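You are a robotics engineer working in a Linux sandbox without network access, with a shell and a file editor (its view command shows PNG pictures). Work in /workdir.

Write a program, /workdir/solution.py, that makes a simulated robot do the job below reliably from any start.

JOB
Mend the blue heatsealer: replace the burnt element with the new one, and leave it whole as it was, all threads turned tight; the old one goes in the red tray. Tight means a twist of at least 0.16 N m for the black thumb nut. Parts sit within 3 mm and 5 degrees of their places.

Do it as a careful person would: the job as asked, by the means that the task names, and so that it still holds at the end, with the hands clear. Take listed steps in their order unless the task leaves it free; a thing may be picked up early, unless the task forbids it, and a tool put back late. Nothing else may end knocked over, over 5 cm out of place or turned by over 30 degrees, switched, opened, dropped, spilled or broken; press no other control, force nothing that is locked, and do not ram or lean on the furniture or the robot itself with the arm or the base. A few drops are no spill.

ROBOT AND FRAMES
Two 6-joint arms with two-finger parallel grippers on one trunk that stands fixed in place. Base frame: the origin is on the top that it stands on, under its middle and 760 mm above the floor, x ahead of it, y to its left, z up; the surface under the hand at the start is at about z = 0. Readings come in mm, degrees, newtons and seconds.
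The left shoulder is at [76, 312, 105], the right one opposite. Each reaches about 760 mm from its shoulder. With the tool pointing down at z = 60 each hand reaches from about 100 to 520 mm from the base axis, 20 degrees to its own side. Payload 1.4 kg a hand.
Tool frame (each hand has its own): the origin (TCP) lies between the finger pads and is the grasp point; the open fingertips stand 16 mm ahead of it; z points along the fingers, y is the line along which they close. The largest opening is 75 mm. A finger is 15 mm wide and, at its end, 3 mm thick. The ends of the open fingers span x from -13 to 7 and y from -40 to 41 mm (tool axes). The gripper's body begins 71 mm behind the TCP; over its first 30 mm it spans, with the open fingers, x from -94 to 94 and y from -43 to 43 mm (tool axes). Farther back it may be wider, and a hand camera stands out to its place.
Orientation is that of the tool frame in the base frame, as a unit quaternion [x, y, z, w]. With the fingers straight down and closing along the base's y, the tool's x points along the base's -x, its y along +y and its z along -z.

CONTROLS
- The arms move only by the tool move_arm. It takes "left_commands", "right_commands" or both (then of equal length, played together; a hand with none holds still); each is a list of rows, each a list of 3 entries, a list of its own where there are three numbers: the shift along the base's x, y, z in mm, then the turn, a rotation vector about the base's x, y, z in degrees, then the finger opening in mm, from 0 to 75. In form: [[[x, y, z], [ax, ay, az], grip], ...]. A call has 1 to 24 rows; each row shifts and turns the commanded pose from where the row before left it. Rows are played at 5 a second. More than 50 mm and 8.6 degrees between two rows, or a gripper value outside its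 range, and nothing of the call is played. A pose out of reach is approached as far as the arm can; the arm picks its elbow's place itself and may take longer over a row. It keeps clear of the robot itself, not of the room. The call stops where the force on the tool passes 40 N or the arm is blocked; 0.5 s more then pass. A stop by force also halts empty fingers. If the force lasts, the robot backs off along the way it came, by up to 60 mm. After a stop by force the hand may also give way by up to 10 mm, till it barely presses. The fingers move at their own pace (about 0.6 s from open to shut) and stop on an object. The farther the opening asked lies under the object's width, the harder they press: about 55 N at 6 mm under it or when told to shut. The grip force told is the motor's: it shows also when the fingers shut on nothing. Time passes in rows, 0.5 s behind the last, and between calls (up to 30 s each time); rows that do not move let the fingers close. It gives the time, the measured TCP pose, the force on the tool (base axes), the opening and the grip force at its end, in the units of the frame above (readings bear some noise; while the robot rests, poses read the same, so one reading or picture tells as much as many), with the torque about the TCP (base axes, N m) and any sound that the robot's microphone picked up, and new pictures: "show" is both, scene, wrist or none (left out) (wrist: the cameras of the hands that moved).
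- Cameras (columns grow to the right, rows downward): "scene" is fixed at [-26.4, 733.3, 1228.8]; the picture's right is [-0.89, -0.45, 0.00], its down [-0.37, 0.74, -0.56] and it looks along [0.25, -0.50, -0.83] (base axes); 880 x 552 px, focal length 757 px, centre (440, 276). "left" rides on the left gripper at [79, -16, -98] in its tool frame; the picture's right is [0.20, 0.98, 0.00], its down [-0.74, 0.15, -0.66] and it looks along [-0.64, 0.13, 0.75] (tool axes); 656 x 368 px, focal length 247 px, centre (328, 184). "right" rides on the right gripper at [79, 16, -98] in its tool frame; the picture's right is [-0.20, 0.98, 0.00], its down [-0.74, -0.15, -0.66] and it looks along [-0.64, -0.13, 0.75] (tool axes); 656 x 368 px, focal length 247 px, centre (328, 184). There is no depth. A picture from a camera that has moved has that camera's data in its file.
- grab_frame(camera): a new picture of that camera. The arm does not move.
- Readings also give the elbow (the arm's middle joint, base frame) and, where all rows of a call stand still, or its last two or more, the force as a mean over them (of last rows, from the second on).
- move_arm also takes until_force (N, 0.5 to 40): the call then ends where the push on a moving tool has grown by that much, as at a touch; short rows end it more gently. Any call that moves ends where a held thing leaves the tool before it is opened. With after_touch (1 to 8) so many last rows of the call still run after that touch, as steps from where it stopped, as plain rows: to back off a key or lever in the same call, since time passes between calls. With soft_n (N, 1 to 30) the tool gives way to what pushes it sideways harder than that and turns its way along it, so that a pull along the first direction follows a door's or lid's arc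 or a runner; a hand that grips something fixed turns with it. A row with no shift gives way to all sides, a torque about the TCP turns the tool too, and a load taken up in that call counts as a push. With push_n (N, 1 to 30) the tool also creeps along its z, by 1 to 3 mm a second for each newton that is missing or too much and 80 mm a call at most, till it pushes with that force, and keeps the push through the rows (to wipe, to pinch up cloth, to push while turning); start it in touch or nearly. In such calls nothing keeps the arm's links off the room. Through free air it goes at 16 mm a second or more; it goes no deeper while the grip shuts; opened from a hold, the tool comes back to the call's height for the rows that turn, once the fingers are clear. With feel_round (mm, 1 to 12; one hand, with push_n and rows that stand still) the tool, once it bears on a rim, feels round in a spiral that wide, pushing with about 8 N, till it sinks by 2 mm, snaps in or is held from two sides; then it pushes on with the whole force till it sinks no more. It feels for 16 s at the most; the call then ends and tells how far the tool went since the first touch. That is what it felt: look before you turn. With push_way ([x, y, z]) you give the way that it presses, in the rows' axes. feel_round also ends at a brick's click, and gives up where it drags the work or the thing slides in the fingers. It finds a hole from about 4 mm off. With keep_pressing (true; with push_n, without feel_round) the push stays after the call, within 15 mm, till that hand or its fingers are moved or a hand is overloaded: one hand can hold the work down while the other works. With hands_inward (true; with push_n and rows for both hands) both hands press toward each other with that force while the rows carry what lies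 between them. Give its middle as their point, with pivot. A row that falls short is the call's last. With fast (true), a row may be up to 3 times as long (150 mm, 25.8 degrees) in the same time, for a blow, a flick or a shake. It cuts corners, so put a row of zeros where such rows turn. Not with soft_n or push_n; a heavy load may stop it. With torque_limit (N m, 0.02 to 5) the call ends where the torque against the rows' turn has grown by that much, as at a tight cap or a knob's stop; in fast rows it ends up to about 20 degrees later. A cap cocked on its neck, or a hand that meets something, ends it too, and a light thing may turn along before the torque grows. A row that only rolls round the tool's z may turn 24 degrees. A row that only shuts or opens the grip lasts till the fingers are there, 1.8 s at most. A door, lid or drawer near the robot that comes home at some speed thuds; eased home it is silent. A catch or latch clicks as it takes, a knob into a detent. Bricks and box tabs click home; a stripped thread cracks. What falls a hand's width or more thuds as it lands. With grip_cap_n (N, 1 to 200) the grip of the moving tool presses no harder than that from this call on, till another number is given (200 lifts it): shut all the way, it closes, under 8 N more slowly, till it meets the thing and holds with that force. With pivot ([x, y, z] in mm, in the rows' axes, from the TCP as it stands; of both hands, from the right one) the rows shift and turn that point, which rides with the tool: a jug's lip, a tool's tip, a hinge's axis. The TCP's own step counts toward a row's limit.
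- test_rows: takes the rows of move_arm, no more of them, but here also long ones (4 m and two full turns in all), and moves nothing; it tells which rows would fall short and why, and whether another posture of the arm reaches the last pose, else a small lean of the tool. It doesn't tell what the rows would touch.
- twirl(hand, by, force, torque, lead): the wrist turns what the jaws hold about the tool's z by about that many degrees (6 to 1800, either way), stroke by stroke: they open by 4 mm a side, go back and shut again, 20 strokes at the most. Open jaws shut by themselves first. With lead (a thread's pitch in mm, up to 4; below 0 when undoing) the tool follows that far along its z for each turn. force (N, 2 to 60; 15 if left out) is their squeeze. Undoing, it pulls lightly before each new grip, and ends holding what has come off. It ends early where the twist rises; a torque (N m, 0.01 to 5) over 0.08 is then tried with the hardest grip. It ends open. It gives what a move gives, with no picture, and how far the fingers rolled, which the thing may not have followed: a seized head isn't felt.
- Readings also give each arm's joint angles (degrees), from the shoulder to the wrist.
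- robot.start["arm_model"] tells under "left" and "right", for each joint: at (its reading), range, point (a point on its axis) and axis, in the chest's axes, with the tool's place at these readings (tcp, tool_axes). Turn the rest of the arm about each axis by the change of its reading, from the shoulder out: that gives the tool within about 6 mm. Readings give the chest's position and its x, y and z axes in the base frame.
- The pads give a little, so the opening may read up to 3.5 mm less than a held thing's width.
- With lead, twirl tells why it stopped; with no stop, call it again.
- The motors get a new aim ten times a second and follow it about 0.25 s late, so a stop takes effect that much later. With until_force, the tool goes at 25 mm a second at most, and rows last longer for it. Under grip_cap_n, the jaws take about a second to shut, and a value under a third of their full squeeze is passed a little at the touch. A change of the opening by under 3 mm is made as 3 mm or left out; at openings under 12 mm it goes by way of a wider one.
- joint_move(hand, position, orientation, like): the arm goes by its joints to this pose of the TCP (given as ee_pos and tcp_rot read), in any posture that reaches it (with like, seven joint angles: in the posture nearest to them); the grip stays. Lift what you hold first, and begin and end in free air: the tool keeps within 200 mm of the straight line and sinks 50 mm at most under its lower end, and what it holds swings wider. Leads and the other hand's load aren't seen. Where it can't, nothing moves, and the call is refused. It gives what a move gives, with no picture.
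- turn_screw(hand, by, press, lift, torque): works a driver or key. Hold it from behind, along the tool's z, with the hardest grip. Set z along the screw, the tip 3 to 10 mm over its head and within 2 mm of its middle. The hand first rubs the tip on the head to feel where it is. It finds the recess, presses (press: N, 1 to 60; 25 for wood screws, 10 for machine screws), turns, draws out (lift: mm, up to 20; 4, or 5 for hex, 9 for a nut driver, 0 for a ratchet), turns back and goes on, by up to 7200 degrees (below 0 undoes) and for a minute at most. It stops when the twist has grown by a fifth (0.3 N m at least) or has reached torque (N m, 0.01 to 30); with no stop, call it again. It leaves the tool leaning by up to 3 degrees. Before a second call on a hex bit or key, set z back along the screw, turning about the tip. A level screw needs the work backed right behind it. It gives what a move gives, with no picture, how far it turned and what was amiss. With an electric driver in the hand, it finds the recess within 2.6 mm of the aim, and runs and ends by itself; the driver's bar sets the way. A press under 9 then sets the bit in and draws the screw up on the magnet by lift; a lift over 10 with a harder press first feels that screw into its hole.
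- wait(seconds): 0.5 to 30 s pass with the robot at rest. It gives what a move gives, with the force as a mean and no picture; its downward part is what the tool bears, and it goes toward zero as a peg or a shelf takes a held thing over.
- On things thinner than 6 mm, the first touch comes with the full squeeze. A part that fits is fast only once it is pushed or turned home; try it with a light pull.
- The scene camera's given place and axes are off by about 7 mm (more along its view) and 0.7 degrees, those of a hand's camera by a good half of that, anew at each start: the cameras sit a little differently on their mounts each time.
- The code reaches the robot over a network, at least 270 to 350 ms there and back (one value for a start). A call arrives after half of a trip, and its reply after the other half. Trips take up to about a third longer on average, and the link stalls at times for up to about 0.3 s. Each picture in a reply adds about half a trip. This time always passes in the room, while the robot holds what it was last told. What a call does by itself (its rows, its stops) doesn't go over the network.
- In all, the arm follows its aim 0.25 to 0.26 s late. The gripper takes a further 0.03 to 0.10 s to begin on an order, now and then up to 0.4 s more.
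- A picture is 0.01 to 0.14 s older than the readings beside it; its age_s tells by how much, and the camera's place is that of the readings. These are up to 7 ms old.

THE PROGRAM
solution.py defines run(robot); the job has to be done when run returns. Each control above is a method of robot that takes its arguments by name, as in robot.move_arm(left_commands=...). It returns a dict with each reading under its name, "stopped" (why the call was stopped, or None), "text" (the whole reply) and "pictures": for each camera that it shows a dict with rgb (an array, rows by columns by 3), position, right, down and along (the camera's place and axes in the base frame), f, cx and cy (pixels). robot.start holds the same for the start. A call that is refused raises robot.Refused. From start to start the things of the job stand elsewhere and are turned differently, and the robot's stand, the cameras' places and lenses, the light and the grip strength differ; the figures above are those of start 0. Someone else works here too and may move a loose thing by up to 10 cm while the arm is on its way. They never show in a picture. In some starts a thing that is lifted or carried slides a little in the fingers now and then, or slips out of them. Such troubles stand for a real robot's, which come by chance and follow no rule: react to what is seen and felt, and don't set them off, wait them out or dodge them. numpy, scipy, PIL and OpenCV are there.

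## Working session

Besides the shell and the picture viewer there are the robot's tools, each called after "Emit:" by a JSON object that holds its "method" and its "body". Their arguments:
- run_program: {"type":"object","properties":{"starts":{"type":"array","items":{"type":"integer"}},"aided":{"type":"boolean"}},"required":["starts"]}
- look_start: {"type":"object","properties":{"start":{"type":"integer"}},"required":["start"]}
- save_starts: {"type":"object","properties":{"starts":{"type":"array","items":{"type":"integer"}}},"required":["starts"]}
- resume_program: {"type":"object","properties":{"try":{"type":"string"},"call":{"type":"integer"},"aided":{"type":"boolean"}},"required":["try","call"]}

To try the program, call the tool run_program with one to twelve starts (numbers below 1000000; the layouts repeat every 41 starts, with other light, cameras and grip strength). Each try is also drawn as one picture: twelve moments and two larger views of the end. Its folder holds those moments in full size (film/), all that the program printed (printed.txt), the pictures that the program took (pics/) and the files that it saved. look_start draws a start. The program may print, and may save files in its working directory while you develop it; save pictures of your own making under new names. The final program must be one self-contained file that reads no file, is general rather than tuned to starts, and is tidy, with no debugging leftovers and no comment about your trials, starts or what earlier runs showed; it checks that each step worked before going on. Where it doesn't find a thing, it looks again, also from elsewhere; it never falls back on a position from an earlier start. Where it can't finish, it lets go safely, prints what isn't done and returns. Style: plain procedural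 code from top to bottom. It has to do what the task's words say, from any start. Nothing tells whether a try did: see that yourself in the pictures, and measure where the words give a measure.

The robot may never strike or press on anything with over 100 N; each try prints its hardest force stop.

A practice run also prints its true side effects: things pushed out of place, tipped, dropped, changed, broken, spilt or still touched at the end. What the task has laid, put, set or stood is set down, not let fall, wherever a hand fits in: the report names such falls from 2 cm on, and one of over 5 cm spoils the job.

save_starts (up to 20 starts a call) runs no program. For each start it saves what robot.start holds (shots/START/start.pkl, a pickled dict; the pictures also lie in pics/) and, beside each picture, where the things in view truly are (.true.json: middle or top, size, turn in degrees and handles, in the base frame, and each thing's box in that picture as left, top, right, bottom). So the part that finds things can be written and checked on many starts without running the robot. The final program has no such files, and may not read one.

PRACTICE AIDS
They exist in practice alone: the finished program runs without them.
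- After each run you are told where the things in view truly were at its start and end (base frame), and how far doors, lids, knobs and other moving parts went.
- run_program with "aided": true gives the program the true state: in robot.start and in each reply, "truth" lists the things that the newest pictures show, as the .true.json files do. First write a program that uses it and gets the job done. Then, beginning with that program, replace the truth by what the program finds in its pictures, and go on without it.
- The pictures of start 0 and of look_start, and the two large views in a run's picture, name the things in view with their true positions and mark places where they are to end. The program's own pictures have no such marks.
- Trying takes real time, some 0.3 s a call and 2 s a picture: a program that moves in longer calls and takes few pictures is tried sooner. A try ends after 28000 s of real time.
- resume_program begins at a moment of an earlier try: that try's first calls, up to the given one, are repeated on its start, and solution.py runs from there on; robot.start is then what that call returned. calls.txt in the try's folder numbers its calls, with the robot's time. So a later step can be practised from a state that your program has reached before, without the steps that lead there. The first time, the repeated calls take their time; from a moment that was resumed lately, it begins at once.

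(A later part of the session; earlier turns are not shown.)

```bash
cd /workdir && cat src/c_vision.py src/c_z_search.py
```

```text
# ---------------------------------------------------------------- edge matching

def project(view, points):
    local = (points - view["pose"][:3, 3]) @ view["pose"][:3, :3]
    return local[..., :2] / np.maximum(local[..., 2:], 1.0) * view["f"] + view["centre"]


def make_view(picture, camera_pose):
    rgb = picture["rgb"]
    image = np.sqrt(rgb.astype(np.float32) + 8) * 16
    return {"rgb": rgb, "image": cv2.GaussianBlur(image, (0, 0), 0.6), "pose": camera_pose, "f": picture["f"],
            "centre": np.array([picture["cx"], picture["cy"]]) - 0.5,
            "mask": np.zeros(rgb.shape[:2], bool), "maps": {}}


def edge_maps(view, blur):
    """Edge strength in eight directions, spread by blur pixels."""
    maps = view["maps"]
    if not maps:
        image = cv2.GaussianBlur(view["image"], (0, 0), 0.8)
        gx, gy = cv2.Sobel(image, -1, 1, 0) / 8, cv2.Sobel(image, -1, 0, 1) / 8
        xx, xy, yy = (gx * gx).sum(2), (gx * gy).sum(2), (gy * gy).sum(2)
        strength, angle = (xx + yy) / (xx + yy + 36) * ~view["mask"], 0.5 * np.arctan2(2 * xy, xx - yy)
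        maps[0] = [(strength * np.cos(angle - k * np.pi / 8) ** 8).astype(np.float32) for k in range(8)]
    if blur not in maps:
        maps[blur] = np.stack([cv2.GaussianBlur(m, (0, 0), blur) for m in maps[0]]) * np.sqrt(1 + blur ** 2 / 2)
    return maps[blur]


def outline(edges, T, eye):
    """The points and tangents of the edges of a shape at pose T, and which of them face the eye."""
    points, radius = apply(T, edges[:, :3]), edges[:, 12]
    tangents, n1, n2 = [edges[:, i:i + 3] @ T[:3, :3].T for i in (3, 6, 9)]
    sight = unit(eye - points)
    side = unit(np.cross(tangents, sight))
    side *= np.sign((side * (n1 + n2)).sum(1))[:, None]
    points = points + radius[:, None] * unit(side + sight * (radius / np.linalg.norm(eye - points, axis=1))[:, None])
    a, b = (n1 * unit(eye - points)).sum(1), (n2 * unit(eye - points)).sum(1)
    return points, tangents, np.where(radius > 0, a * b < 0, np.maximum(a, b) > 0.03)


def hidden(points, eye, items):
    behind = np.zeros(len(points), bool)
    for form, T in items:
        start = apply(inv(T), eye)
        ray = apply(inv(T), points) - start + 1e-9
        length = np.linalg.norm(ray, axis=1)
        for kind, low, high in form["solids"]:
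            a, b = (low - start) / ray, (high - start) / ray
            enter, leave = np.minimum(a, b).max(1), np.maximum(a, b).min(1)
            if kind == "cylinder":
                off, square = start[:2] - (low + high)[:2] / 2, (ray[:, :2] ** 2).sum(1)
                middle = -ray[:, :2] @ off / square
                half = np.sqrt(np.maximum(middle ** 2 - (off @ off - (high[0] - low[0]) ** 2 / 4) / square, 0))
                enter, leave = np.maximum(enter, middle - half), np.minimum(leave, middle + half)
            behind |= (np.minimum(leave, 1) - np.maximum(enter, 0)) * length > 0.5
    return behind


def in_picture(view, points):
    u = project(view, points)
    height, width = view["mask"].shape
    inside = (u > 3).all(-1) & (u < (width - 4, height - 4)).all(-1)
    inside &= (points - view["pose"][:3, 3]) @ view["pose"][:3, 2] > 15
    inside[inside] = ~view["mask"][u[inside][:, 1].astype(int), u[inside][:, 0].astype(int)]
    return inside


def fair_shares(slants):
    """Weights by which the few edges across a long thing count as much as the many along it."""
    lengthwise = np.abs(slants) > 0.95
    shares = 1 / np.maximum(np.where(lengthwise, lengthwise.sum(), (~lengthwise).sum()), 20)
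    return shares / shares.sum()


def visible_edges(view, items, others=()):
    """Points of the items' edges that the view should show, their normals in the picture and their weights."""
    eye = view["pose"][:3, 3]
    points, tangents, seen = map(np.concatenate, zip(*[outline(form["edges"], T, eye) for form, T in items]))
    seen &= in_picture(view, points)
    seen[seen] = ~hidden(points[seen], eye, list(items) + list(others))
    apart = np.unique(project(view, points[seen]) // 2 @ (1, 1000), return_index=True)[1]
    points, tangents = points[seen][apart], tangents[seen][apart]
    along = unit(project(view, points + 0.1 * tangents) - project(view, points))
    return points, np.c_[along[:, 1], -along[:, 0]], fair_shares(tangents @ items[0][1][:3, 0])


def pixel_rates(view, points, centre):
    """How the points move in the picture under a twist about centre."""
    R = view["pose"][:3, :3]
    local = (points - view["pose"][:3, 3]) @ R
    rates = np.zeros((len(points), 2, 3))
    rates[:, 0, 0] = rates[:, 1, 1] = 1 / local[:, 2]
    rates[:, :, 2] = -local[:, :2] / local[:, 2:] ** 2
    rates = view["f"] * rates @ R.T
    return np.concatenate([rates, np.radians(np.cross((points - centre)[:, None], rates))], 2)


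def rough_twist(view, points, normals, shares, centre, spread, rng):
    """Random search, from blurred to sharp, for the twist that lays the edges on the picture's."""
    way = np.round(np.arctan2(normals[:, 1], normals[:, 0]) * 8 / np.pi).astype(int) % 8
    u, rates = project(view, points).astype(np.float32), pixel_rates(view, points, centre).astype(np.float32)
    height, width = view["mask"].shape
    reach = np.sqrt(((rates * spread) ** 2).sum((1, 2)).mean())
    stiffness = np.einsum("nij,nik->jk", rates, rates) / len(points)
    trials = np.r_[np.zeros((1, 6)), rng.normal(size=(3000, 6)) * spread]
    for blur in np.repeat([b for b in (8, 5, 3, 2, 1.2, 0.8) if b <= max(reach / 3, 0.8)], 2):
        at = u + 0.5 + np.einsum("nij,mj->mni", rates, trials.astype(np.float32), optimize=True)
        x, y = np.clip(at[..., 0], 0, width - 1).astype(int), np.clip(at[..., 1], 0, height - 1).astype(int)
        score = edge_maps(view, blur)[way, y, x] @ (shares / shares.sum()) - 0.004 * ((trials / spread) ** 2).sum(1)
        best = trials[np.argsort(-score)[:60]]
        scatter = np.linalg.inv(stiffness / (blur / 2) ** 2 + np.diag(1 / (0.4 * spread) ** 2))
        trials = np.r_[best, np.repeat(best, 24, 0) + rng.multivariate_normal(np.zeros(6), scatter, 60 * 24)]
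    return best[0]


def profiles(image, u, normals, reach):
    """Differences across the edge at half-pixel steps along each normal."""
    steps = np.arange(-reach - 1, reach + 1.01, 0.5)
    along, total = np.c_[-normals[:, 1], normals[:, 0]], 0
    for k in (-1, 0, 1):
        at = (u[:, None] + steps[:, None] * normals[:, None] + k * along[:, None]).astype(np.float32)
        total = total + cv2.remap(image, at[..., 0], at[..., 1], cv2.INTER_LINEAR, borderMode=cv2.BORDER_REPLICATE)
    return (total[:, 2:] - total[:, :-2]) / 3, steps[2:-2]


def nearest_peaks(slopes, steps):
    """Offset and weight of the strong, near peak in each profile."""
    a, b, c = slopes[:, :-2], slopes[:, 1:-1], slopes[:, 2:]
    peak = (b >= a) & (b > c) & (b > 4)
    pick = np.arange(len(b)), (peak * np.sqrt(np.abs(b)) * np.exp(-1.4 * (steps / steps[-1]) ** 2)).argmax(1)
    a, b, c = a[pick], b[pick], c[pick]
    offsets = steps[pick[1]] + 0.25 * np.clip((a - c) / np.minimum(a - 2 * b + c, -1e-6), -1, 1)
    return offsets, peak[pick] * b * b / (b * b + 100)


def robust_step(rates, offsets, weights, x, spread, reach):
    step = np.zeros(len(x))
    for _ in range(4):
        weighted = rates.T * weights / (1 + ((offsets - rates @ step) / (0.22 * reach)) ** 2) ** 2
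        information = weighted @ rates + np.diag(1 / spread ** 2)
        step = np.linalg.solve(information, weighted @ offsets - x / spread ** 2)
    matched = (np.abs(offsets - rates @ step) < 1) & (weights > 0.2)
    return step, np.linalg.inv(information), matched


def fit(view, items, centre, spread, others=(), tries=1):
    """Move the items as one body, by about spread at most, so that their edges match the view.

    Gives the move, its twist and covariance, and the share and count of the edge points matched.
    """
    spread, rng = np.array(spread, float), np.random.default_rng(0)
    best = {"move": np.eye(4), "twist": np.zeros(6), "cov": np.diag(spread ** 2), "share": 0.0, "count": 0, "score": -9}
    for attempt in range(tries + 1):
        x = np.zeros(6)
        for stage in ("wide", "narrow")[:2 * (attempt > 0)] + (4, 3, 3, 2, 2, 2):
            points, normals, shares = visible_edges(view, [(form, twist(x, centre) @ T) for form, T in items], others)
            if len(points) < 12:
                break
            if isinstance(stage, str):
                some = rng.permutation(len(points))[:300]
                x = x + rough_twist(view, points[some], normals[some], shares[some], centre + x[:3],
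                                    spread if stage == "wide" else spread / 3, rng)
                continue
            slopes, steps = profiles(view["image"], project(view, points), normals, stage)
            offsets, weights = nearest_peaks(np.linalg.norm(slopes, axis=2), steps)
            rates = np.einsum("ni,nij->nj", normals, pixel_rates(view, points, centre + x[:3]))
            step, cov, matched = robust_step(rates, offsets, weights, x, spread, stage)
            x = x + step
        else:
            score = (matched * np.sqrt(weights)) @ shares - 0.003 * ((x / spread) ** 2).sum()
            if score > best["score"]:
                best = {"move": twist(x, centre), "twist": x, "cov": cov, "share": matched @ shares,
                        "count": int(matched.sum()), "score": score}
    return best


def mount_pose(hand, error):
    T = MOUNT @ twist(error, ORIGIN)
    return T if hand == "right" else np.diag([1.0, -1, 1, 1]) @ T @ np.diag([-1.0, 1, 1, 1])


def finger_mask(hand, view, mount, opening):
    half = opening / 2
    parts = (np.r_[FINGERS[0], [[-60, 0, -66], [6, -26, -72]]] - EY * half, np.r_[FINGERS[1], [[-60, 0, -66]]] + EY * half,
             np.array([[-50, -70, -62], [-50, 70, -62], [20, 70, -95], [20, -70, -95]]),
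             np.array([[-10, -27, -62], [-10, 45, -62], [10, 45, -80], [10, -27, -80]]) - EY * half)
    mask = np.zeros(view["mask"].shape, np.uint8)
    for corners in parts:
        u = project(dict(view, pose=mount), corners * (1, 1 if hand == "right" else -1, 1))
        cv2.fillPoly(mask, [np.round(u).astype(np.int32)], 1)
    return cv2.dilate(mask, np.ones((7, 7), np.uint8)) > 0


def fit_mount(hand, picture, opening):
    """Find how the camera sits on the hand from the outline of the dark fingers."""
    view = make_view(picture, MOUNT)
    light = view["image"].max(2)
    light = light if hand == "right" else light[:, ::-1].copy()
    rows = np.concatenate([line(a, b, EZ, EZ, step=2) for finger, s in zip(FINGERS, (-1, 1))
                           for a, b in zip(finger[:-1] + s * EY * opening / 2, finger[1:] + s * EY * opening / 2)])
    rows = rows[project(view, rows[:, :3])[:, 1] < 295]
    spread, error = np.array([2.3, 2.3, 4.6, 0.25, 0.25, 0.25]), np.zeros(6)

    def pixels(x, shift=0.0):
        return project(dict(view, pose=mount_pose("right", x)), rows[:, :3] + shift * rows[:, 3:6])

    for reach in (30, 24, 16, 10, 6, 4, 3, 2, 2):
        u = pixels(error)
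        normals = unit(pixels(error, 0.1) - u)[:, ::-1] * (1, -1)
        offsets, weights = nearest_peaks(*profiles(light, u, normals, reach))
        rates = np.stack([((pixels(error + 0.01 * e) - u) * normals).sum(1) / 0.01 for e in np.eye(6)], 1)
        step, _, matched = robust_step(rates, offsets, weights, error, 2 * spread, reach * (1 + (reach > 5)))
        error = error + step
    return mount_pose(hand, error), matched.mean()

def fit_part(view, name, T, spread, others=(), centre=ORIGIN, tries=1):
    """Match a part near pose T; spread and centre are in its own axes."""
    local = dict(view, pose=inv(T) @ view["pose"])
    found = fit(local, [(SHAPES[name], np.eye(4))], np.array(centre, float), spread,
                [(form, inv(T) @ at) for form, at in others], tries)
    return dict(found, pose=T @ found["move"])


# ---------------------------------------------------------------- searching a picture

def tint_maps(view):
    """How well each pixel has each tint, from -1 to 1, and 0 where the picture tells nothing."""
    maps = view["maps"]
    if "tints" not in maps:
        colour = cv2.GaussianBlur(view["rgb"].astype(np.float32) + 10, (0, 0), 0.7)
        colour /= np.median((colour / colour.mean(2, keepdims=True))[::4, ::4].reshape(-1, 3), 0)
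        r, g, b = colour.transpose(2, 0, 1)
        light = colour.mean(2) / np.median(colour.mean(2)[:len(r) * 3 // 5])
        cold = (b - r) / np.maximum(r, b)
        tints = {"blue": (cold - 0.17) / 0.12, "red": np.minimum((r - g) / r - 0.33, 0.2 - (g - b) / r) / 0.08,
                 "warm": np.minimum(-cold - 0.2, (g - b) / r - 0.1) / 0.08, "plain": (0.2 - np.abs(cold)) / 0.08,
                 "dark": (0.85 - light) / 0.2, "pale": np.minimum((light - 0.85) / 0.2, (0.2 - np.abs(cold)) / 0.08)}
        maps["tints"] = {tint: np.clip(value, -1, 1) * usable_pixels(view) for tint, value in tints.items()}
    return maps["tints"]


def usable_pixels(view):
    return np.pad(~view["mask"][2:-2, 2:-2], 2)


def pixels_of(view, local):
    height, width = view["mask"].shape
    u = local[..., :2] / np.maximum(local[..., 2:], 1) * view["f"] + view["centre"] + 0.5
    return np.clip(u[..., 1], 0, height - 1).astype(int), np.clip(u[..., 0], 0, width - 1).astype(int)


def tint_scores(view, form, guesses):
    seen_from = inv(view["pose"]) @ guesses
    turn, place = seen_from[:, :3, :3].transpose(0, 2, 1), seen_from[:, None, :3, 3]
    return np.mean([tint_maps(view)[tint][pixels_of(view, points @ turn + place)].mean(1)
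                    for tint, points in form["marks"].items()], 0)


def edge_scores(view, edges, guesses, blur):
    seen_from = (inv(view["pose"]) @ guesses).astype(np.float32)
    turn, place = seen_from[:, :3, :3].transpose(0, 2, 1), seen_from[:, None, :3, 3]
    rounded = edges[:, :3] + edges[:, 12:] * unit(edges[:, 6:9] + edges[:, 9:12])
    points, tangents, n1, n2 = [v.astype(np.float32) @ turn for v in (rounded, edges[:, 3:6], edges[:, 6:9], edges[:, 9:12])]
    points += place
    a, b = (n1 * points).sum(2), (n2 * points).sum(2)
    facing = np.where(edges[:, 12] > 0, a * b < 0, np.minimum(a, b) < 0)
    along = tangents[..., :2] * points[..., 2:] - points[..., :2] * tangents[..., 2:]
    way = np.round(np.arctan2(-along[..., 0], along[..., 1]) * 8 / np.pi).astype(int) % 8
    rows, columns = pixels_of(view, points)
    strength = (np.minimum(edge_maps(view, blur)[way, rows, columns], 0.7) - 0.2) * usable_pixels(view)[rows, columns]
    return (strength * facing).sum(1) / np.maximum(facing.sum(1), 1)


def search(view, form, guesses, slack):
    """The few poses that suit the picture best, climbing from the guesses; slack is a twist's size."""
    if len(guesses) < 200:
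        return []
    rng = np.random.default_rng(0)
    edges = form["edges"][~hidden(form["edges"][:, :3] + 0.6 * EZ, 2000 * EZ, form.get("covers", ()))]
    shares = fair_shares(edges[:, 3])
    edges = edges[rng.choice(len(edges), min(len(edges), 110), replace=False, p=shares)]
    grain = np.median(np.linalg.norm(guesses[:, :3, 3] - view["pose"][:3, 3], axis=1)) / view["f"]
    coarse = min((form["high"] - form["low"])[:2].mean() / grain / 6, 6)

    def scores(poses, blur):
        return edge_scores(view, edges, poses, blur) + 0.15 * tint_scores(view, form, poses)

    blurs = [blur for blur in (5, 3, 2, 1.2) if blur <= max(coarse, 1.2)]
    best = guesses[np.argsort(-scores(guesses, blurs[0]))[:160]]
    for blur in np.repeat(blurs, 3):
        steps = rng.normal(size=(len(best), 16, 6)) * slack * blur * grain * rng.random((len(best), 16, 1))
        steps[:, 0] = 0
        moves = np.tile(np.eye(4), (len(best), 16, 1, 1))
        moves[..., :3, 3] = steps[..., :3]
        moves[..., :3, :3] = Rotation.from_rotvec(steps[..., 3:].reshape(-1, 3), degrees=True).as_matrix().reshape(-1, 16, 3, 3)
        trials = best[:, None] @ moves
        score = scores(trials.reshape(-1, 4, 4), blur).reshape(-1, 16)
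        best = trials[np.arange(len(best)), score.argmax(1)][np.argsort(-score.max(1))]
    few = []
    for T in best:
        if len(few) < 6 and all(np.linalg.norm(gap(T, other) * (1, 1, 1, 0.3, 0.3, 0.3)) > 12 for other in few):
            few.append(T)
    return few


def scatter(view, near, reach, heights, yaws=(0, 360)):
    """Level poses at the given heights, spread over the part of a disc that the view shows."""
    rng = np.random.default_rng(0)
    radius, angle = reach * np.sqrt(rng.random(200000)), rng.uniform(0, 2 * np.pi, 200000)
    places = np.c_[near[0] + radius * np.cos(angle), near[1] + radius * np.sin(angle), rng.choice(heights, 200000)]
    places = places[in_picture(dict(view, mask=view["mask"] & False), places)][:40000]
    guesses = np.tile(np.eye(4), (len(places), 1, 1))
    guesses[:, :3, :3] = Rotation.from_rotvec(np.outer(rng.uniform(*yaws, len(places)), EZ), degrees=True).as_matrix()
    guesses[:, :3, 3] = places
    return guesses
```

```bash
cd /workdir && cat src/d_arm.py src/e_plan.py
```

```text
# ---------------------------------------------------------------- arms
# A hand's joints are kept as its readings give them. The true tool pose is the read one plus an
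# error that is learnt from the pictures as a Gaussian process over the joints.

JOINTS = [0, 1, 3, 4, 5, 6]
FRICTION_LAG = np.array([0.28, 0.72, 0.62, 0.35, 0.32, 0.42])
JOINT_PLAY, JOINT_ERROR, FOOT_ERROR = 0.15, 2.0, np.array([10, 10, 10, 1.2, 1.2, 1.2])
POSTURE = np.array([25.0, 25, 80, 70, 90, 0])
world = {}


def chain(arm, q):
    """The read tool pose at joints q, its rates by the joints, and a point on each joint's axis."""
    T, axes, points = pose(arm["chest"]), [], []
    for axis, point, turn in zip(arm["axes"], arm["points"], q - arm["zero"]):
        axes.append(T[:3, :3] @ axis)
        points.append(apply(T, point))
        T = T @ twist(np.r_[ORIGIN, axis * turn], point)
    T, axes, points = T @ arm["tool"], np.array(axes), np.array(points)
    return T, np.c_[np.radians(np.cross(axes, T[:3, 3] - points)), axes].T, points


def solve(arm, T, q):
    """Joints for a read pose, regardless of their limits; None where the arm is too short."""
    for _ in range(30):
        at, rates, _ = chain(arm, q)
        miss = gap(T, at)
        if np.abs(miss).max() < 0.005:
            return q
        step = np.linalg.solve(rates.T @ rates + 1e-4 * np.eye(6), rates.T @ miss)
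        q = q + step * min(1.0, 25 / np.abs(step).max())
    return None


def error_terms(arm, q, play):
    T, rates, _ = chain(arm, q)
    lever = np.radians(np.cross(np.eye(3), T[:3, 3] - arm["foot"])).T
    foot = np.block([[np.eye(3), lever], [np.zeros((3, 3)), np.eye(3)]]) * FOOT_ERROR
    tool = np.kron(np.diag([0.7, 0.3]), T[:3, :3])
    basis = np.c_[JOINT_ERROR * rates, foot, tool, 0.015 * rates * (q - POSTURE), 0.1 * rates * play]
    return {"q": q, "pose": T, "rates": rates, "basis": basis, "travel": arm["travel"] + np.abs(q - arm["q"])}


def error_kernel(a, b):
    joint = (0.12 ** 2 * np.exp(-((a["q"] - b["q"]) ** 2).sum() / 1800)
             + 0.08 ** 2 * np.exp(-np.abs(a["travel"] - b["travel"])))
    return a["basis"] @ b["basis"].T + (a["rates"] * joint) @ b["rates"].T


def arm_error(arm, q):
    terms = error_terms(arm, q, np.clip(arm["play"] + (q - arm["q"]) / JOINT_PLAY, -1, 1))
    return sum((error_kernel(terms, seen) @ seen["weight"] for seen in arm["seen"]), np.zeros(6)), terms


def true_pose(arm, q=None):
    error, terms = arm_error(arm, arm["q"] if q is None else q)
    return twist(error, terms["pose"][:3, 3]) @ terms["pose"]


def learn(arm, T, cov):
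    """Take in that the tool truly is at pose T now."""
    new = error_terms(arm, arm["q"], arm["play"])
    new.update(error=gap(T, new["pose"]), noise=cov + np.diag([0.1] * 3 + [0.05] * 3) ** 2)
    seen = arm["seen"] = arm["seen"][:8] + arm["seen"][8:][-40:] + [new]
    K = np.block([[error_kernel(a, b) + (a["noise"] if a is b else 0) for b in seen] for a in seen])
    arm["inverse"] = np.linalg.inv(K)
    for one, weight in zip(seen, (arm["inverse"] @ np.concatenate([s["error"] for s in seen])).reshape(-1, 6)):
        one["weight"] = weight


def doubt(arm):
    """Standard deviations of the tool's true pose."""
    terms = error_terms(arm, arm["q"], arm["play"])
    known = np.hstack([np.zeros((6, 0))] + [error_kernel(terms, seen) for seen in arm["seen"]])
    return np.sqrt(np.diag(error_kernel(terms, terms) - known @ arm["inverse"] @ known.T))


def bearing(arm, point):
    return np.degrees(np.arctan2(point[1] - arm["foot"][1], point[0] - arm["foot"][0]))


def joints_for(arm, T, margin=1.5, rounds=3):
    """Joint readings at which the tool truly is at pose T; None if that is out of reach."""
    way = bearing(arm, T[:3, 3])
    q = solve(arm, T, np.r_[way, POSTURE[1:5], wrap(way + 180 - yaw_of(T))])
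    for _ in range(rounds):
        if q is None:
            return None
        error = arm_error(arm, q)[0]
        q = solve(arm, pose(T[:3, 3] - error[:3], rot(-error[3:]) @ T[:3, :3]), q)
    if q is None or (q < arm["range"][:, 0] + margin).any() or (q > arm["range"][:, 1] - margin).any():
        return None
    return q


def take_readings(reply):
    for arm in world["arms"].values():
        hand = arm["hand"]
        T = pose(reply[hand + "_ee_pos"], Rotation.from_quat(reply[hand + "_tcp_rot"]).as_matrix())
        q = solve(arm, T, np.array(reply[hand + "_joint angles"])[JOINTS])
        step = q - arm.get("q", q)
        arm.update(q=q, opening=reply[hand + "_opening"], force=np.array(reply[hand + "_contact_force"]),
                   torque=np.array(reply[hand + "_torque"]), squeeze=reply[hand + "_grip_force"],
                   play=np.clip(arm["play"] + step / JOINT_PLAY, -1, 1), travel=arm["travel"] + np.abs(step))


def set_up(robot):
    world.clear()
    world.update(robot=robot, arms={}, poses={}, near={}, fallen=set(), refuted=[], fixtures=[], turns={}, busy=None,
                 fitted=["burnt element", "cover", "frame", "end nut", "hinge nut"])
    for hand in ("left", "right"):
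        model, chest = robot.start["arm_model"][hand], np.array(robot.start["chest position"])
        axes, points = unit(np.array(model["axis"])[JOINTS]), np.array(model["point"])[JOINTS]
        tool = pose(model["tcp"], Rotation.from_matrix(np.array(model["tool_axes"]).T).as_matrix())
        world["arms"][hand] = {
            "hand": hand, "chest": chest, "axes": axes, "points": points, "tool": tool, "foot": chest + points[0],
            "zero": np.array(model["at"])[JOINTS], "range": np.array(model["range"])[JOINTS], "seen": [],
            "play": np.zeros(6), "travel": np.zeros(6), "sag": np.zeros(6), "mount": mount_pose(hand, np.zeros(6)),
            "inverse": np.zeros((0, 0)), "grip": 75.0, "held": None, "hold": None}
    take_readings(robot.start)
    for arm in world["arms"].values():
        aim_here(arm)


def aim_here(arm):
    arm.update(command=arm["q"], aim=chain(arm, arm["q"])[0])


def send(arm, commands, grip=None, **options):
    """Play one row for each set of joint commands."""
    commands = np.clip(commands, arm["range"][:, 0] + 0.6, arm["range"][:, 1] - 0.6)
    grip = float(arm["grip"] if grip is None else grip)
    for first in range(0, len(commands), 24):
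        rows, aim = [], arm["aim"]
        for command in commands[first:first + 24]:
            step = gap(chain(arm, command)[0], aim).round(1)
            aim = twist(step, aim[:3, 3]) @ aim
            rows.append([step[:3].tolist(), step[3:].tolist(), grip])
        reply = world["robot"].move_arm(**{arm["hand"] + "_commands": rows}, **options)
        take_readings(reply)
        arm.update(command=command, aim=aim, grip=grip)
        if reply["stopped"] or "out of reach" in reply["text"]:
            aim_here(arm)
        check_hold(arm, reply["stopped"] or "")
        if "out of reach" in reply["text"]:
            raise Trouble("the %s hand fell short" % arm["hand"])
        if reply["stopped"]:
            break
    return reply


def check_hold(arm, stop):
    name = arm["held"]
    if name:
        note(name, true_pose(arm) @ arm["hold"])
        if "left the tool" in stop or arm["opening"] < GRIPS[name][0] - 5:
            arm["held"] = None
            world["fallen"].add(name)
            forget(name)
            raise Trouble("the %s slipped out of the fingers" % name)


def lead(arm, stops, last, pace, turn):
    """Commands from last through the joint stops, leading by what friction holds each joint back."""
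    commands, lag = [], last - stops[0]
    for start, stop in zip(stops, stops[1:]):
        way = stop - start
        lag = np.where(np.abs(way) > 0.1, arm["sag"] + np.sign(way) * FRICTION_LAG * np.minimum(0.5 + np.abs(way), 0.9), lag)
        move = chain(arm, (start + stop) / 2)[1] @ (stop + lag - last)
        count = int(1 + max(np.linalg.norm(move[:3]) / pace, np.linalg.norm(move[3:]) / turn))
        commands += list(np.linspace(last, stop + lag, count + 1)[1:])
        last = commands[-1]
    return commands


def drive(arm, stops, pace=35.0, free=True, **options):
    """Go through the joint stops. A move through free air also shows how far the joints sag."""
    stops = [arm["q"], *stops]
    reply = send(arm, lead(arm, stops, arm["command"], pace, min(7.0, pace / 3)), **options)
    if reply["stopped"]:
        raise Trouble("the %s arm was stopped on its way" % arm["hand"])
    if free:
        moved = np.abs(stops[-1] - stops[-2]) > 1
        arm["sag"] = np.clip(arm["sag"] + 0.25 * moved * np.clip(stops[-1] - arm["q"], -1, 1), -1.5, 1.5)
    return reply


def hand_pose(place, heading, pitch=0.0):
    """Fingers down, the camera looking toward heading; pitch leans the fingers toward heading."""
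    return pose(place, rot(EZ * heading) @ rot(-EY * pitch) @ np.diag([-1.0, 1, -1]))


def reach(arm, T):
    q = joints_for(arm, T)
    if q is None:
        raise Trouble("the %s hand cannot reach where it has to" % arm["hand"])
    return q


def go(arm, *poses, **options):
    return drive(arm, [reach(arm, T) for T in poses], **options)


def settle(arm, T, within=0.5, height=1.0, points=ORIGIN[None], rounds=25):
    """Creep to pose T until the given points of the tool are within so many mm of their places."""
    for _ in range(rounds):
        miss = apply(true_pose(arm), points) - apply(T, points)
        if np.linalg.norm(miss[:, :2], axis=1).max() < within and np.abs(miss[:, 2]).max() < height:
            return True
        way, lag = reach(arm, T) - arm["q"], arm["command"] - arm["q"] - arm["sag"]
        slack = (np.abs(way) > 0.06) & (lag * np.sign(way) < 0.6 * FRICTION_LAG)
        lag = np.where(slack, 0.6 * FRICTION_LAG * np.sign(way), np.clip(lag, -2 * FRICTION_LAG, 2 * FRICTION_LAG))
        send(arm, [arm["q"] + arm["sag"] + lag + 0.7 * np.clip(way, -2, 2)])
    return False


def set_grip(arm, opening):
    return send(arm, [arm["command"]], opening)


def look(arm):
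    reply = send(arm, [arm["command"]], show="wrist")
    view = make_view(reply["pictures"][arm["hand"]], true_pose(arm) @ arm["mount"])
    view["mask"] = finger_mask(arm["hand"], view, arm["mount"], arm["opening"])
    return view


# ---------------------------------------------------------------- keeping clear

RAISED_ARM = pose((169.6, 0, 72), rot(-EY * 58))
SEALER_BULK = [(np.eye(4), solid) for solid in (
    box(164, 40, 0, DECK, 31.5), box(20, 31, 0, 102, 174), box(11, 6, 19, 42, -78, 46), box(2, 2, 0, 72, PIN_X),
    box(2, 2, 0, 72, -PIN_X), box(3, 3, 0, 78, STUD_X), box(3, 3, 0, 78, -STUD_X))]
SEALER_BULK += [(RAISED_ARM, solid) for solid in (
    box(151, 19, -12, 12, 151), box(93, 6, 0, 23, 179), box(45, 26, -31, -12, 272))]
LEAFLET = pose((0, -85, 0), rot(EX * 30)), box(280, 100, 0, 320, 20, -100)
ROBOT_BULK = [box(120, 55, 0, 1500, -65)] + [solid for s in (-1, 1) for solid in (
    box(48, 48, 0, 150, 70, s * 300), box(38, 100, 0, 6, 60, s * 300))]
FINGER_BALLS = 14


def room_at(points, skip=()):
    """The distance from each point to the nearest known thing, but for those named in skip."""
    poses = world["poses"]
    bulk = [(np.eye(4), solid) for solid in ROBOT_BULK] + [(T, solid) for name, T, solid in world["fixtures"] if name not in skip]
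    for name in all_but(*skip):
        form = SHAPES[name]
        if name == "sealer":
            bulk += [(poses[name] @ T, solid) for T, solid in SEALER_BULK + [LEAFLET] * ("leaflet" not in skip)]
        else:
            bulk += [(poses[name], solid) for solid in (form["solids"] if name == "tray" else [("box", form["low"], form["high"])])]
    room = points[..., 2] + 1000 * ("table" in skip)
    rows = points.reshape(-1, 3).T.astype(np.float32)
    for T, (_, low, high) in bulk:
        T = inv(T @ pose((low + high) / 2)).astype(np.float32)
        beyond = np.abs(T[:3, :3] @ rows + T[:3, 3:]) - np.float32((high - low) / 2)[:, None]
        distance = np.sqrt((np.maximum(beyond, 0) ** 2).sum(0)) + np.minimum(beyond.max(0), 0)
        room = np.minimum(room, distance.reshape(room.shape))
    return room


def hand_balls(hand, opening):
    """Balls (x, y, z, radius) in the tool frame that cover the gripper and its camera."""
    half = opening / 2
    balls = [(x, s * (half + y), z, r) for s in (-1, 1) for x, y, z, r in
             ((0, 2, 9, 7), (-3, 5, -10, 12), (-12, 9, -32, 17), (-36, 10, -46, 17), (-5, 12, -62, 17),
              (-42, 12, -64, 17), (-78, 12, -66, 16))]
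    balls += [(x, y, -85, 17) for x in (-80, -44, -8) for y in (-29, 0, 29)]
    balls += [(-44, 0, z, 31) for z in (-115, -145, -175)] + [(25, 8, -100, 10), (55, 13, -103, 10), (86, 17, -106, 19)]
    return np.array(balls, float) * (1, 1 if hand == "right" else -1, 1, 1)


def arm_balls(arm, Q, opening):
    """Centres and radii of balls that cover the arm from its fingers back, for each row of joints in Q."""
    weights = sum((seen["basis"][:, :12].T @ seen["weight"] for seen in arm["seen"]), np.zeros(12))
    T, links = twist(weights[6:] * FOOT_ERROR, arm["foot"]) @ pose(arm["chest"]), []
    for axis, point, turns in zip(arm["axes"], arm["points"], (Q + JOINT_ERROR * weights[:6] - arm["zero"]).T):
        step = np.tile(np.eye(4), (len(Q), 1, 1))
        step[:, :3, :3] = Rotation.from_rotvec(np.outer(turns, axis), degrees=True).as_matrix()
        step[:, :3, 3] = point - step[:, :3, :3] @ point
        T = T @ step
        links.append(T)
    _, shoulder, elbow, wrist, motor, roll = arm["points"]
    bend = elbow + 60 * rot(-76 * arm["axes"][2]) @ unit(wrist - elbow)
    outward = arm["axes"][4] * np.sign((motor - roll) @ arm["axes"][4])
    hand = hand_balls(arm["hand"], opening)
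    covers = ((5, apply(arm["tool"], hand[:, :3]), hand[:, 3]),
              (3, [motor, motor + 35 * outward], [34, 34]),
              (2, np.linspace(bend, wrist, 8), [42] + [33] * 6 + [42]),
              (1, np.linspace(shoulder, elbow, 4)[2:], [36, 50]))
    centres = [np.einsum("mij,nj->mni", links[link][:, :3], np.c_[points, np.ones(len(points))]) for link, points, _ in covers]
    return np.concatenate(centres, 1).astype(np.float32), np.concatenate([radii for _, _, radii in covers])


def clearances(arm, Q, opening=None, skip=()):
    """For each row of joints, the room between each ball of the arm and the nearest obstacle."""
    centres, radii = arm_balls(arm, Q, opening or arm["opening"])
    other = world["arms"]["left" if arm["hand"] == "right" else "right"]
    far, sizes = arm_balls(other, other["q"][None], other["opening"])
    room = (cdist(centres.reshape(-1, 3), far[0]) - sizes).min(1).reshape(len(Q), -1)
    return np.minimum(room, room_at(centres, [arm["held"], *skip])) - radii


def usable(arm, tools, opening, skip=(), least=(-2, 6)):
    """Whether the hand can take these poses, with the least room at its fingers and elsewhere."""
    stops = []
    for T in tools:
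        stops.append(joints_for(arm, T, 3))
        if stops[-1] is None:
            return False
    room = clearances(arm, np.array(stops), opening, skip)
    return room[:, :FINGER_BALLS].min() > least[0] and room[:, FINGER_BALLS:].min() > least[1]


def path_costs(arm, knots, count):
    """Cost and least room of paths through joint knots: short and roomy is cheap."""
    share = (np.arange(count)[:, None] + 0.5) / count
    ways = np.diff(knots, axis=1)
    room = clearances(arm, (knots[:, :-1, None] + ways[:, :, None] * share).reshape(-1, 6))
    room = room.reshape(*ways.shape[:2], count, -1)
    lengths = np.linalg.norm(ways * (6, 6, 5, 3, 3, 2), axis=2)
    crowding = np.exp(-np.maximum(room, -30) / 7).sum(3).mean(2)
    return (lengths * (1 + 15 * crowding) + 0.002 * lengths ** 2).sum(1), room.min((1, 2, 3))


def plan(arm, goal):
    """Joint stops that lead to the goal with room to spare."""
    straight = np.linspace(arm["q"], goal, 5)
    ends = clearances(arm, straight[[0, -1]]).min()
    if path_costs(arm, straight[None], 16)[1][0] >= min(ends - 1, 30):
        return [goal]
    rng, found = np.random.default_rng(0), []
    for attempt in range(6):
        best = straight[None]
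        for scatter in np.geomspace(18 + 4 * attempt, 1.5, 12):
            knots = best[rng.integers(len(best), size=100)]
            shifts = rng.normal(size=(100, 3, 6)) * 0.6 + rng.normal(size=(100, 1, 6)) * 0.8
            knots[:, 1:-1] += scatter * shifts * (1, 1, 1, 1, 0.5, 2) * (rng.random((100, 1, 6)) < 0.6)
            knots[:, 1:-1] = np.clip(knots[:, 1:-1], arm["range"][:, 0] + 3, arm["range"][:, 1] - 3)
            knots[:, 1:-1, 4] = np.clip(knots[:, 1:-1, 4], 50, 130)
            knots = np.r_[best, knots]
            best = knots[np.argsort(path_costs(arm, knots, 7)[0])[:6]]
        cost, room = path_costs(arm, best[:1], 40)
        if room[0] >= min(ends - 2, 12):
            found.append((cost[0], best[0]))
            if len(found) == 2 or room[0] >= min(ends - 1, 25):
                break
    if not found:
        raise Trouble("the %s arm finds no free way" % arm["hand"])
    return list(min(found, key=lambda one: one[0])[1][1:])


def travel(arm, T, **options):
    drive(arm, plan(arm, reach(arm, T)), **options)


def low_way(arm, start, goal, detour):
    """Cost and poses of a way for the held part that runs as low as the things under it allow."""
    name, grip = arm["held"], inv(arm["hold"])
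    ways = [bearing(arm, (T @ grip)[:3, 3]) for T in (start, goal)]
    turn = wrap(yaw_of(goal) - ways[1]) - wrap(yaw_of(start) - ways[0]) + ways[1] - ways[0]
    length = np.linalg.norm((goal - start)[:2, 3]) + np.linalg.norm(detour) + abs(turn) * 1.5
    share = np.linspace(0, 1, int(length / 11) + 3)
    lean = rotvec(level(start)[:3, :3].T @ start[:3, :3])
    track = np.array([flat(*(start + s * (goal - start))[:2, 3] + np.sin(np.pi * s) * detour, 0, yaw_of(start) + s * turn)
                      @ pose(ORIGIN, rot(lean * (1 - s))) for s in share])
    hand = hand_balls(arm["hand"], arm["opening"])
    points, radii = np.r_[SHAPES[name]["skin"], apply(grip, hand[:, :3])], np.r_[0 * SHAPES[name]["skin"][:, 0], hand[:, 3]]
    heights = np.arange(0, 141, 4.0)
    spots = points @ track[:, :3, :3].transpose(0, 2, 1) + track[:, None, :3, 3]
    room = (room_at(spots[:, None] + heights[:, None, None] * EZ, [name]) - radii).min(2)
    room[0, heights < start[2, 3]] = room[-1, heights < goal[2, 3]] = -99
    rise = np.pad((room >= np.minimum(11, room.max(1) - 0.5)[:, None]).argmax(1), 1, "edge")
    rise = np.max([rise[:-2], rise[1:-1], rise[2:]], 0)
    tight = np.maximum(11 - room[np.arange(len(rise)), rise], 0)
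    cost = length + 0.15 * heights[rise].sum() + 10 * (tight ** 2).sum() + 5000 * (tight.max() > 8)
    return cost, [raised(T, height) for T, height in zip(track, heights[rise])]


def carry(arm, goal):
    """Carry the held part to a little above the goal."""
    start, grip = true_pose(arm) @ arm["hold"], inv(arm["hold"])
    detours = [np.zeros(2)] + [size * rot(EZ * angle)[:2, 0] for size in (45, 100) for angle in range(0, 360, 60)]
    for cost, way in sorted((low_way(arm, start, goal, detour) for detour in detours), key=lambda one: one[0]):
        stops = [joints_for(arm, T @ grip) for T in way]
        stops = [q for q in stops[:2] if q is not None] + stops[2:]
        if cost < 5000 and all(q is not None for q in stops) and clearances(arm, np.array(stops)).min() > 2:
            return drive(arm, stops, pace=16)
    raise Trouble("there is no free way for the %s" % arm["held"])
```

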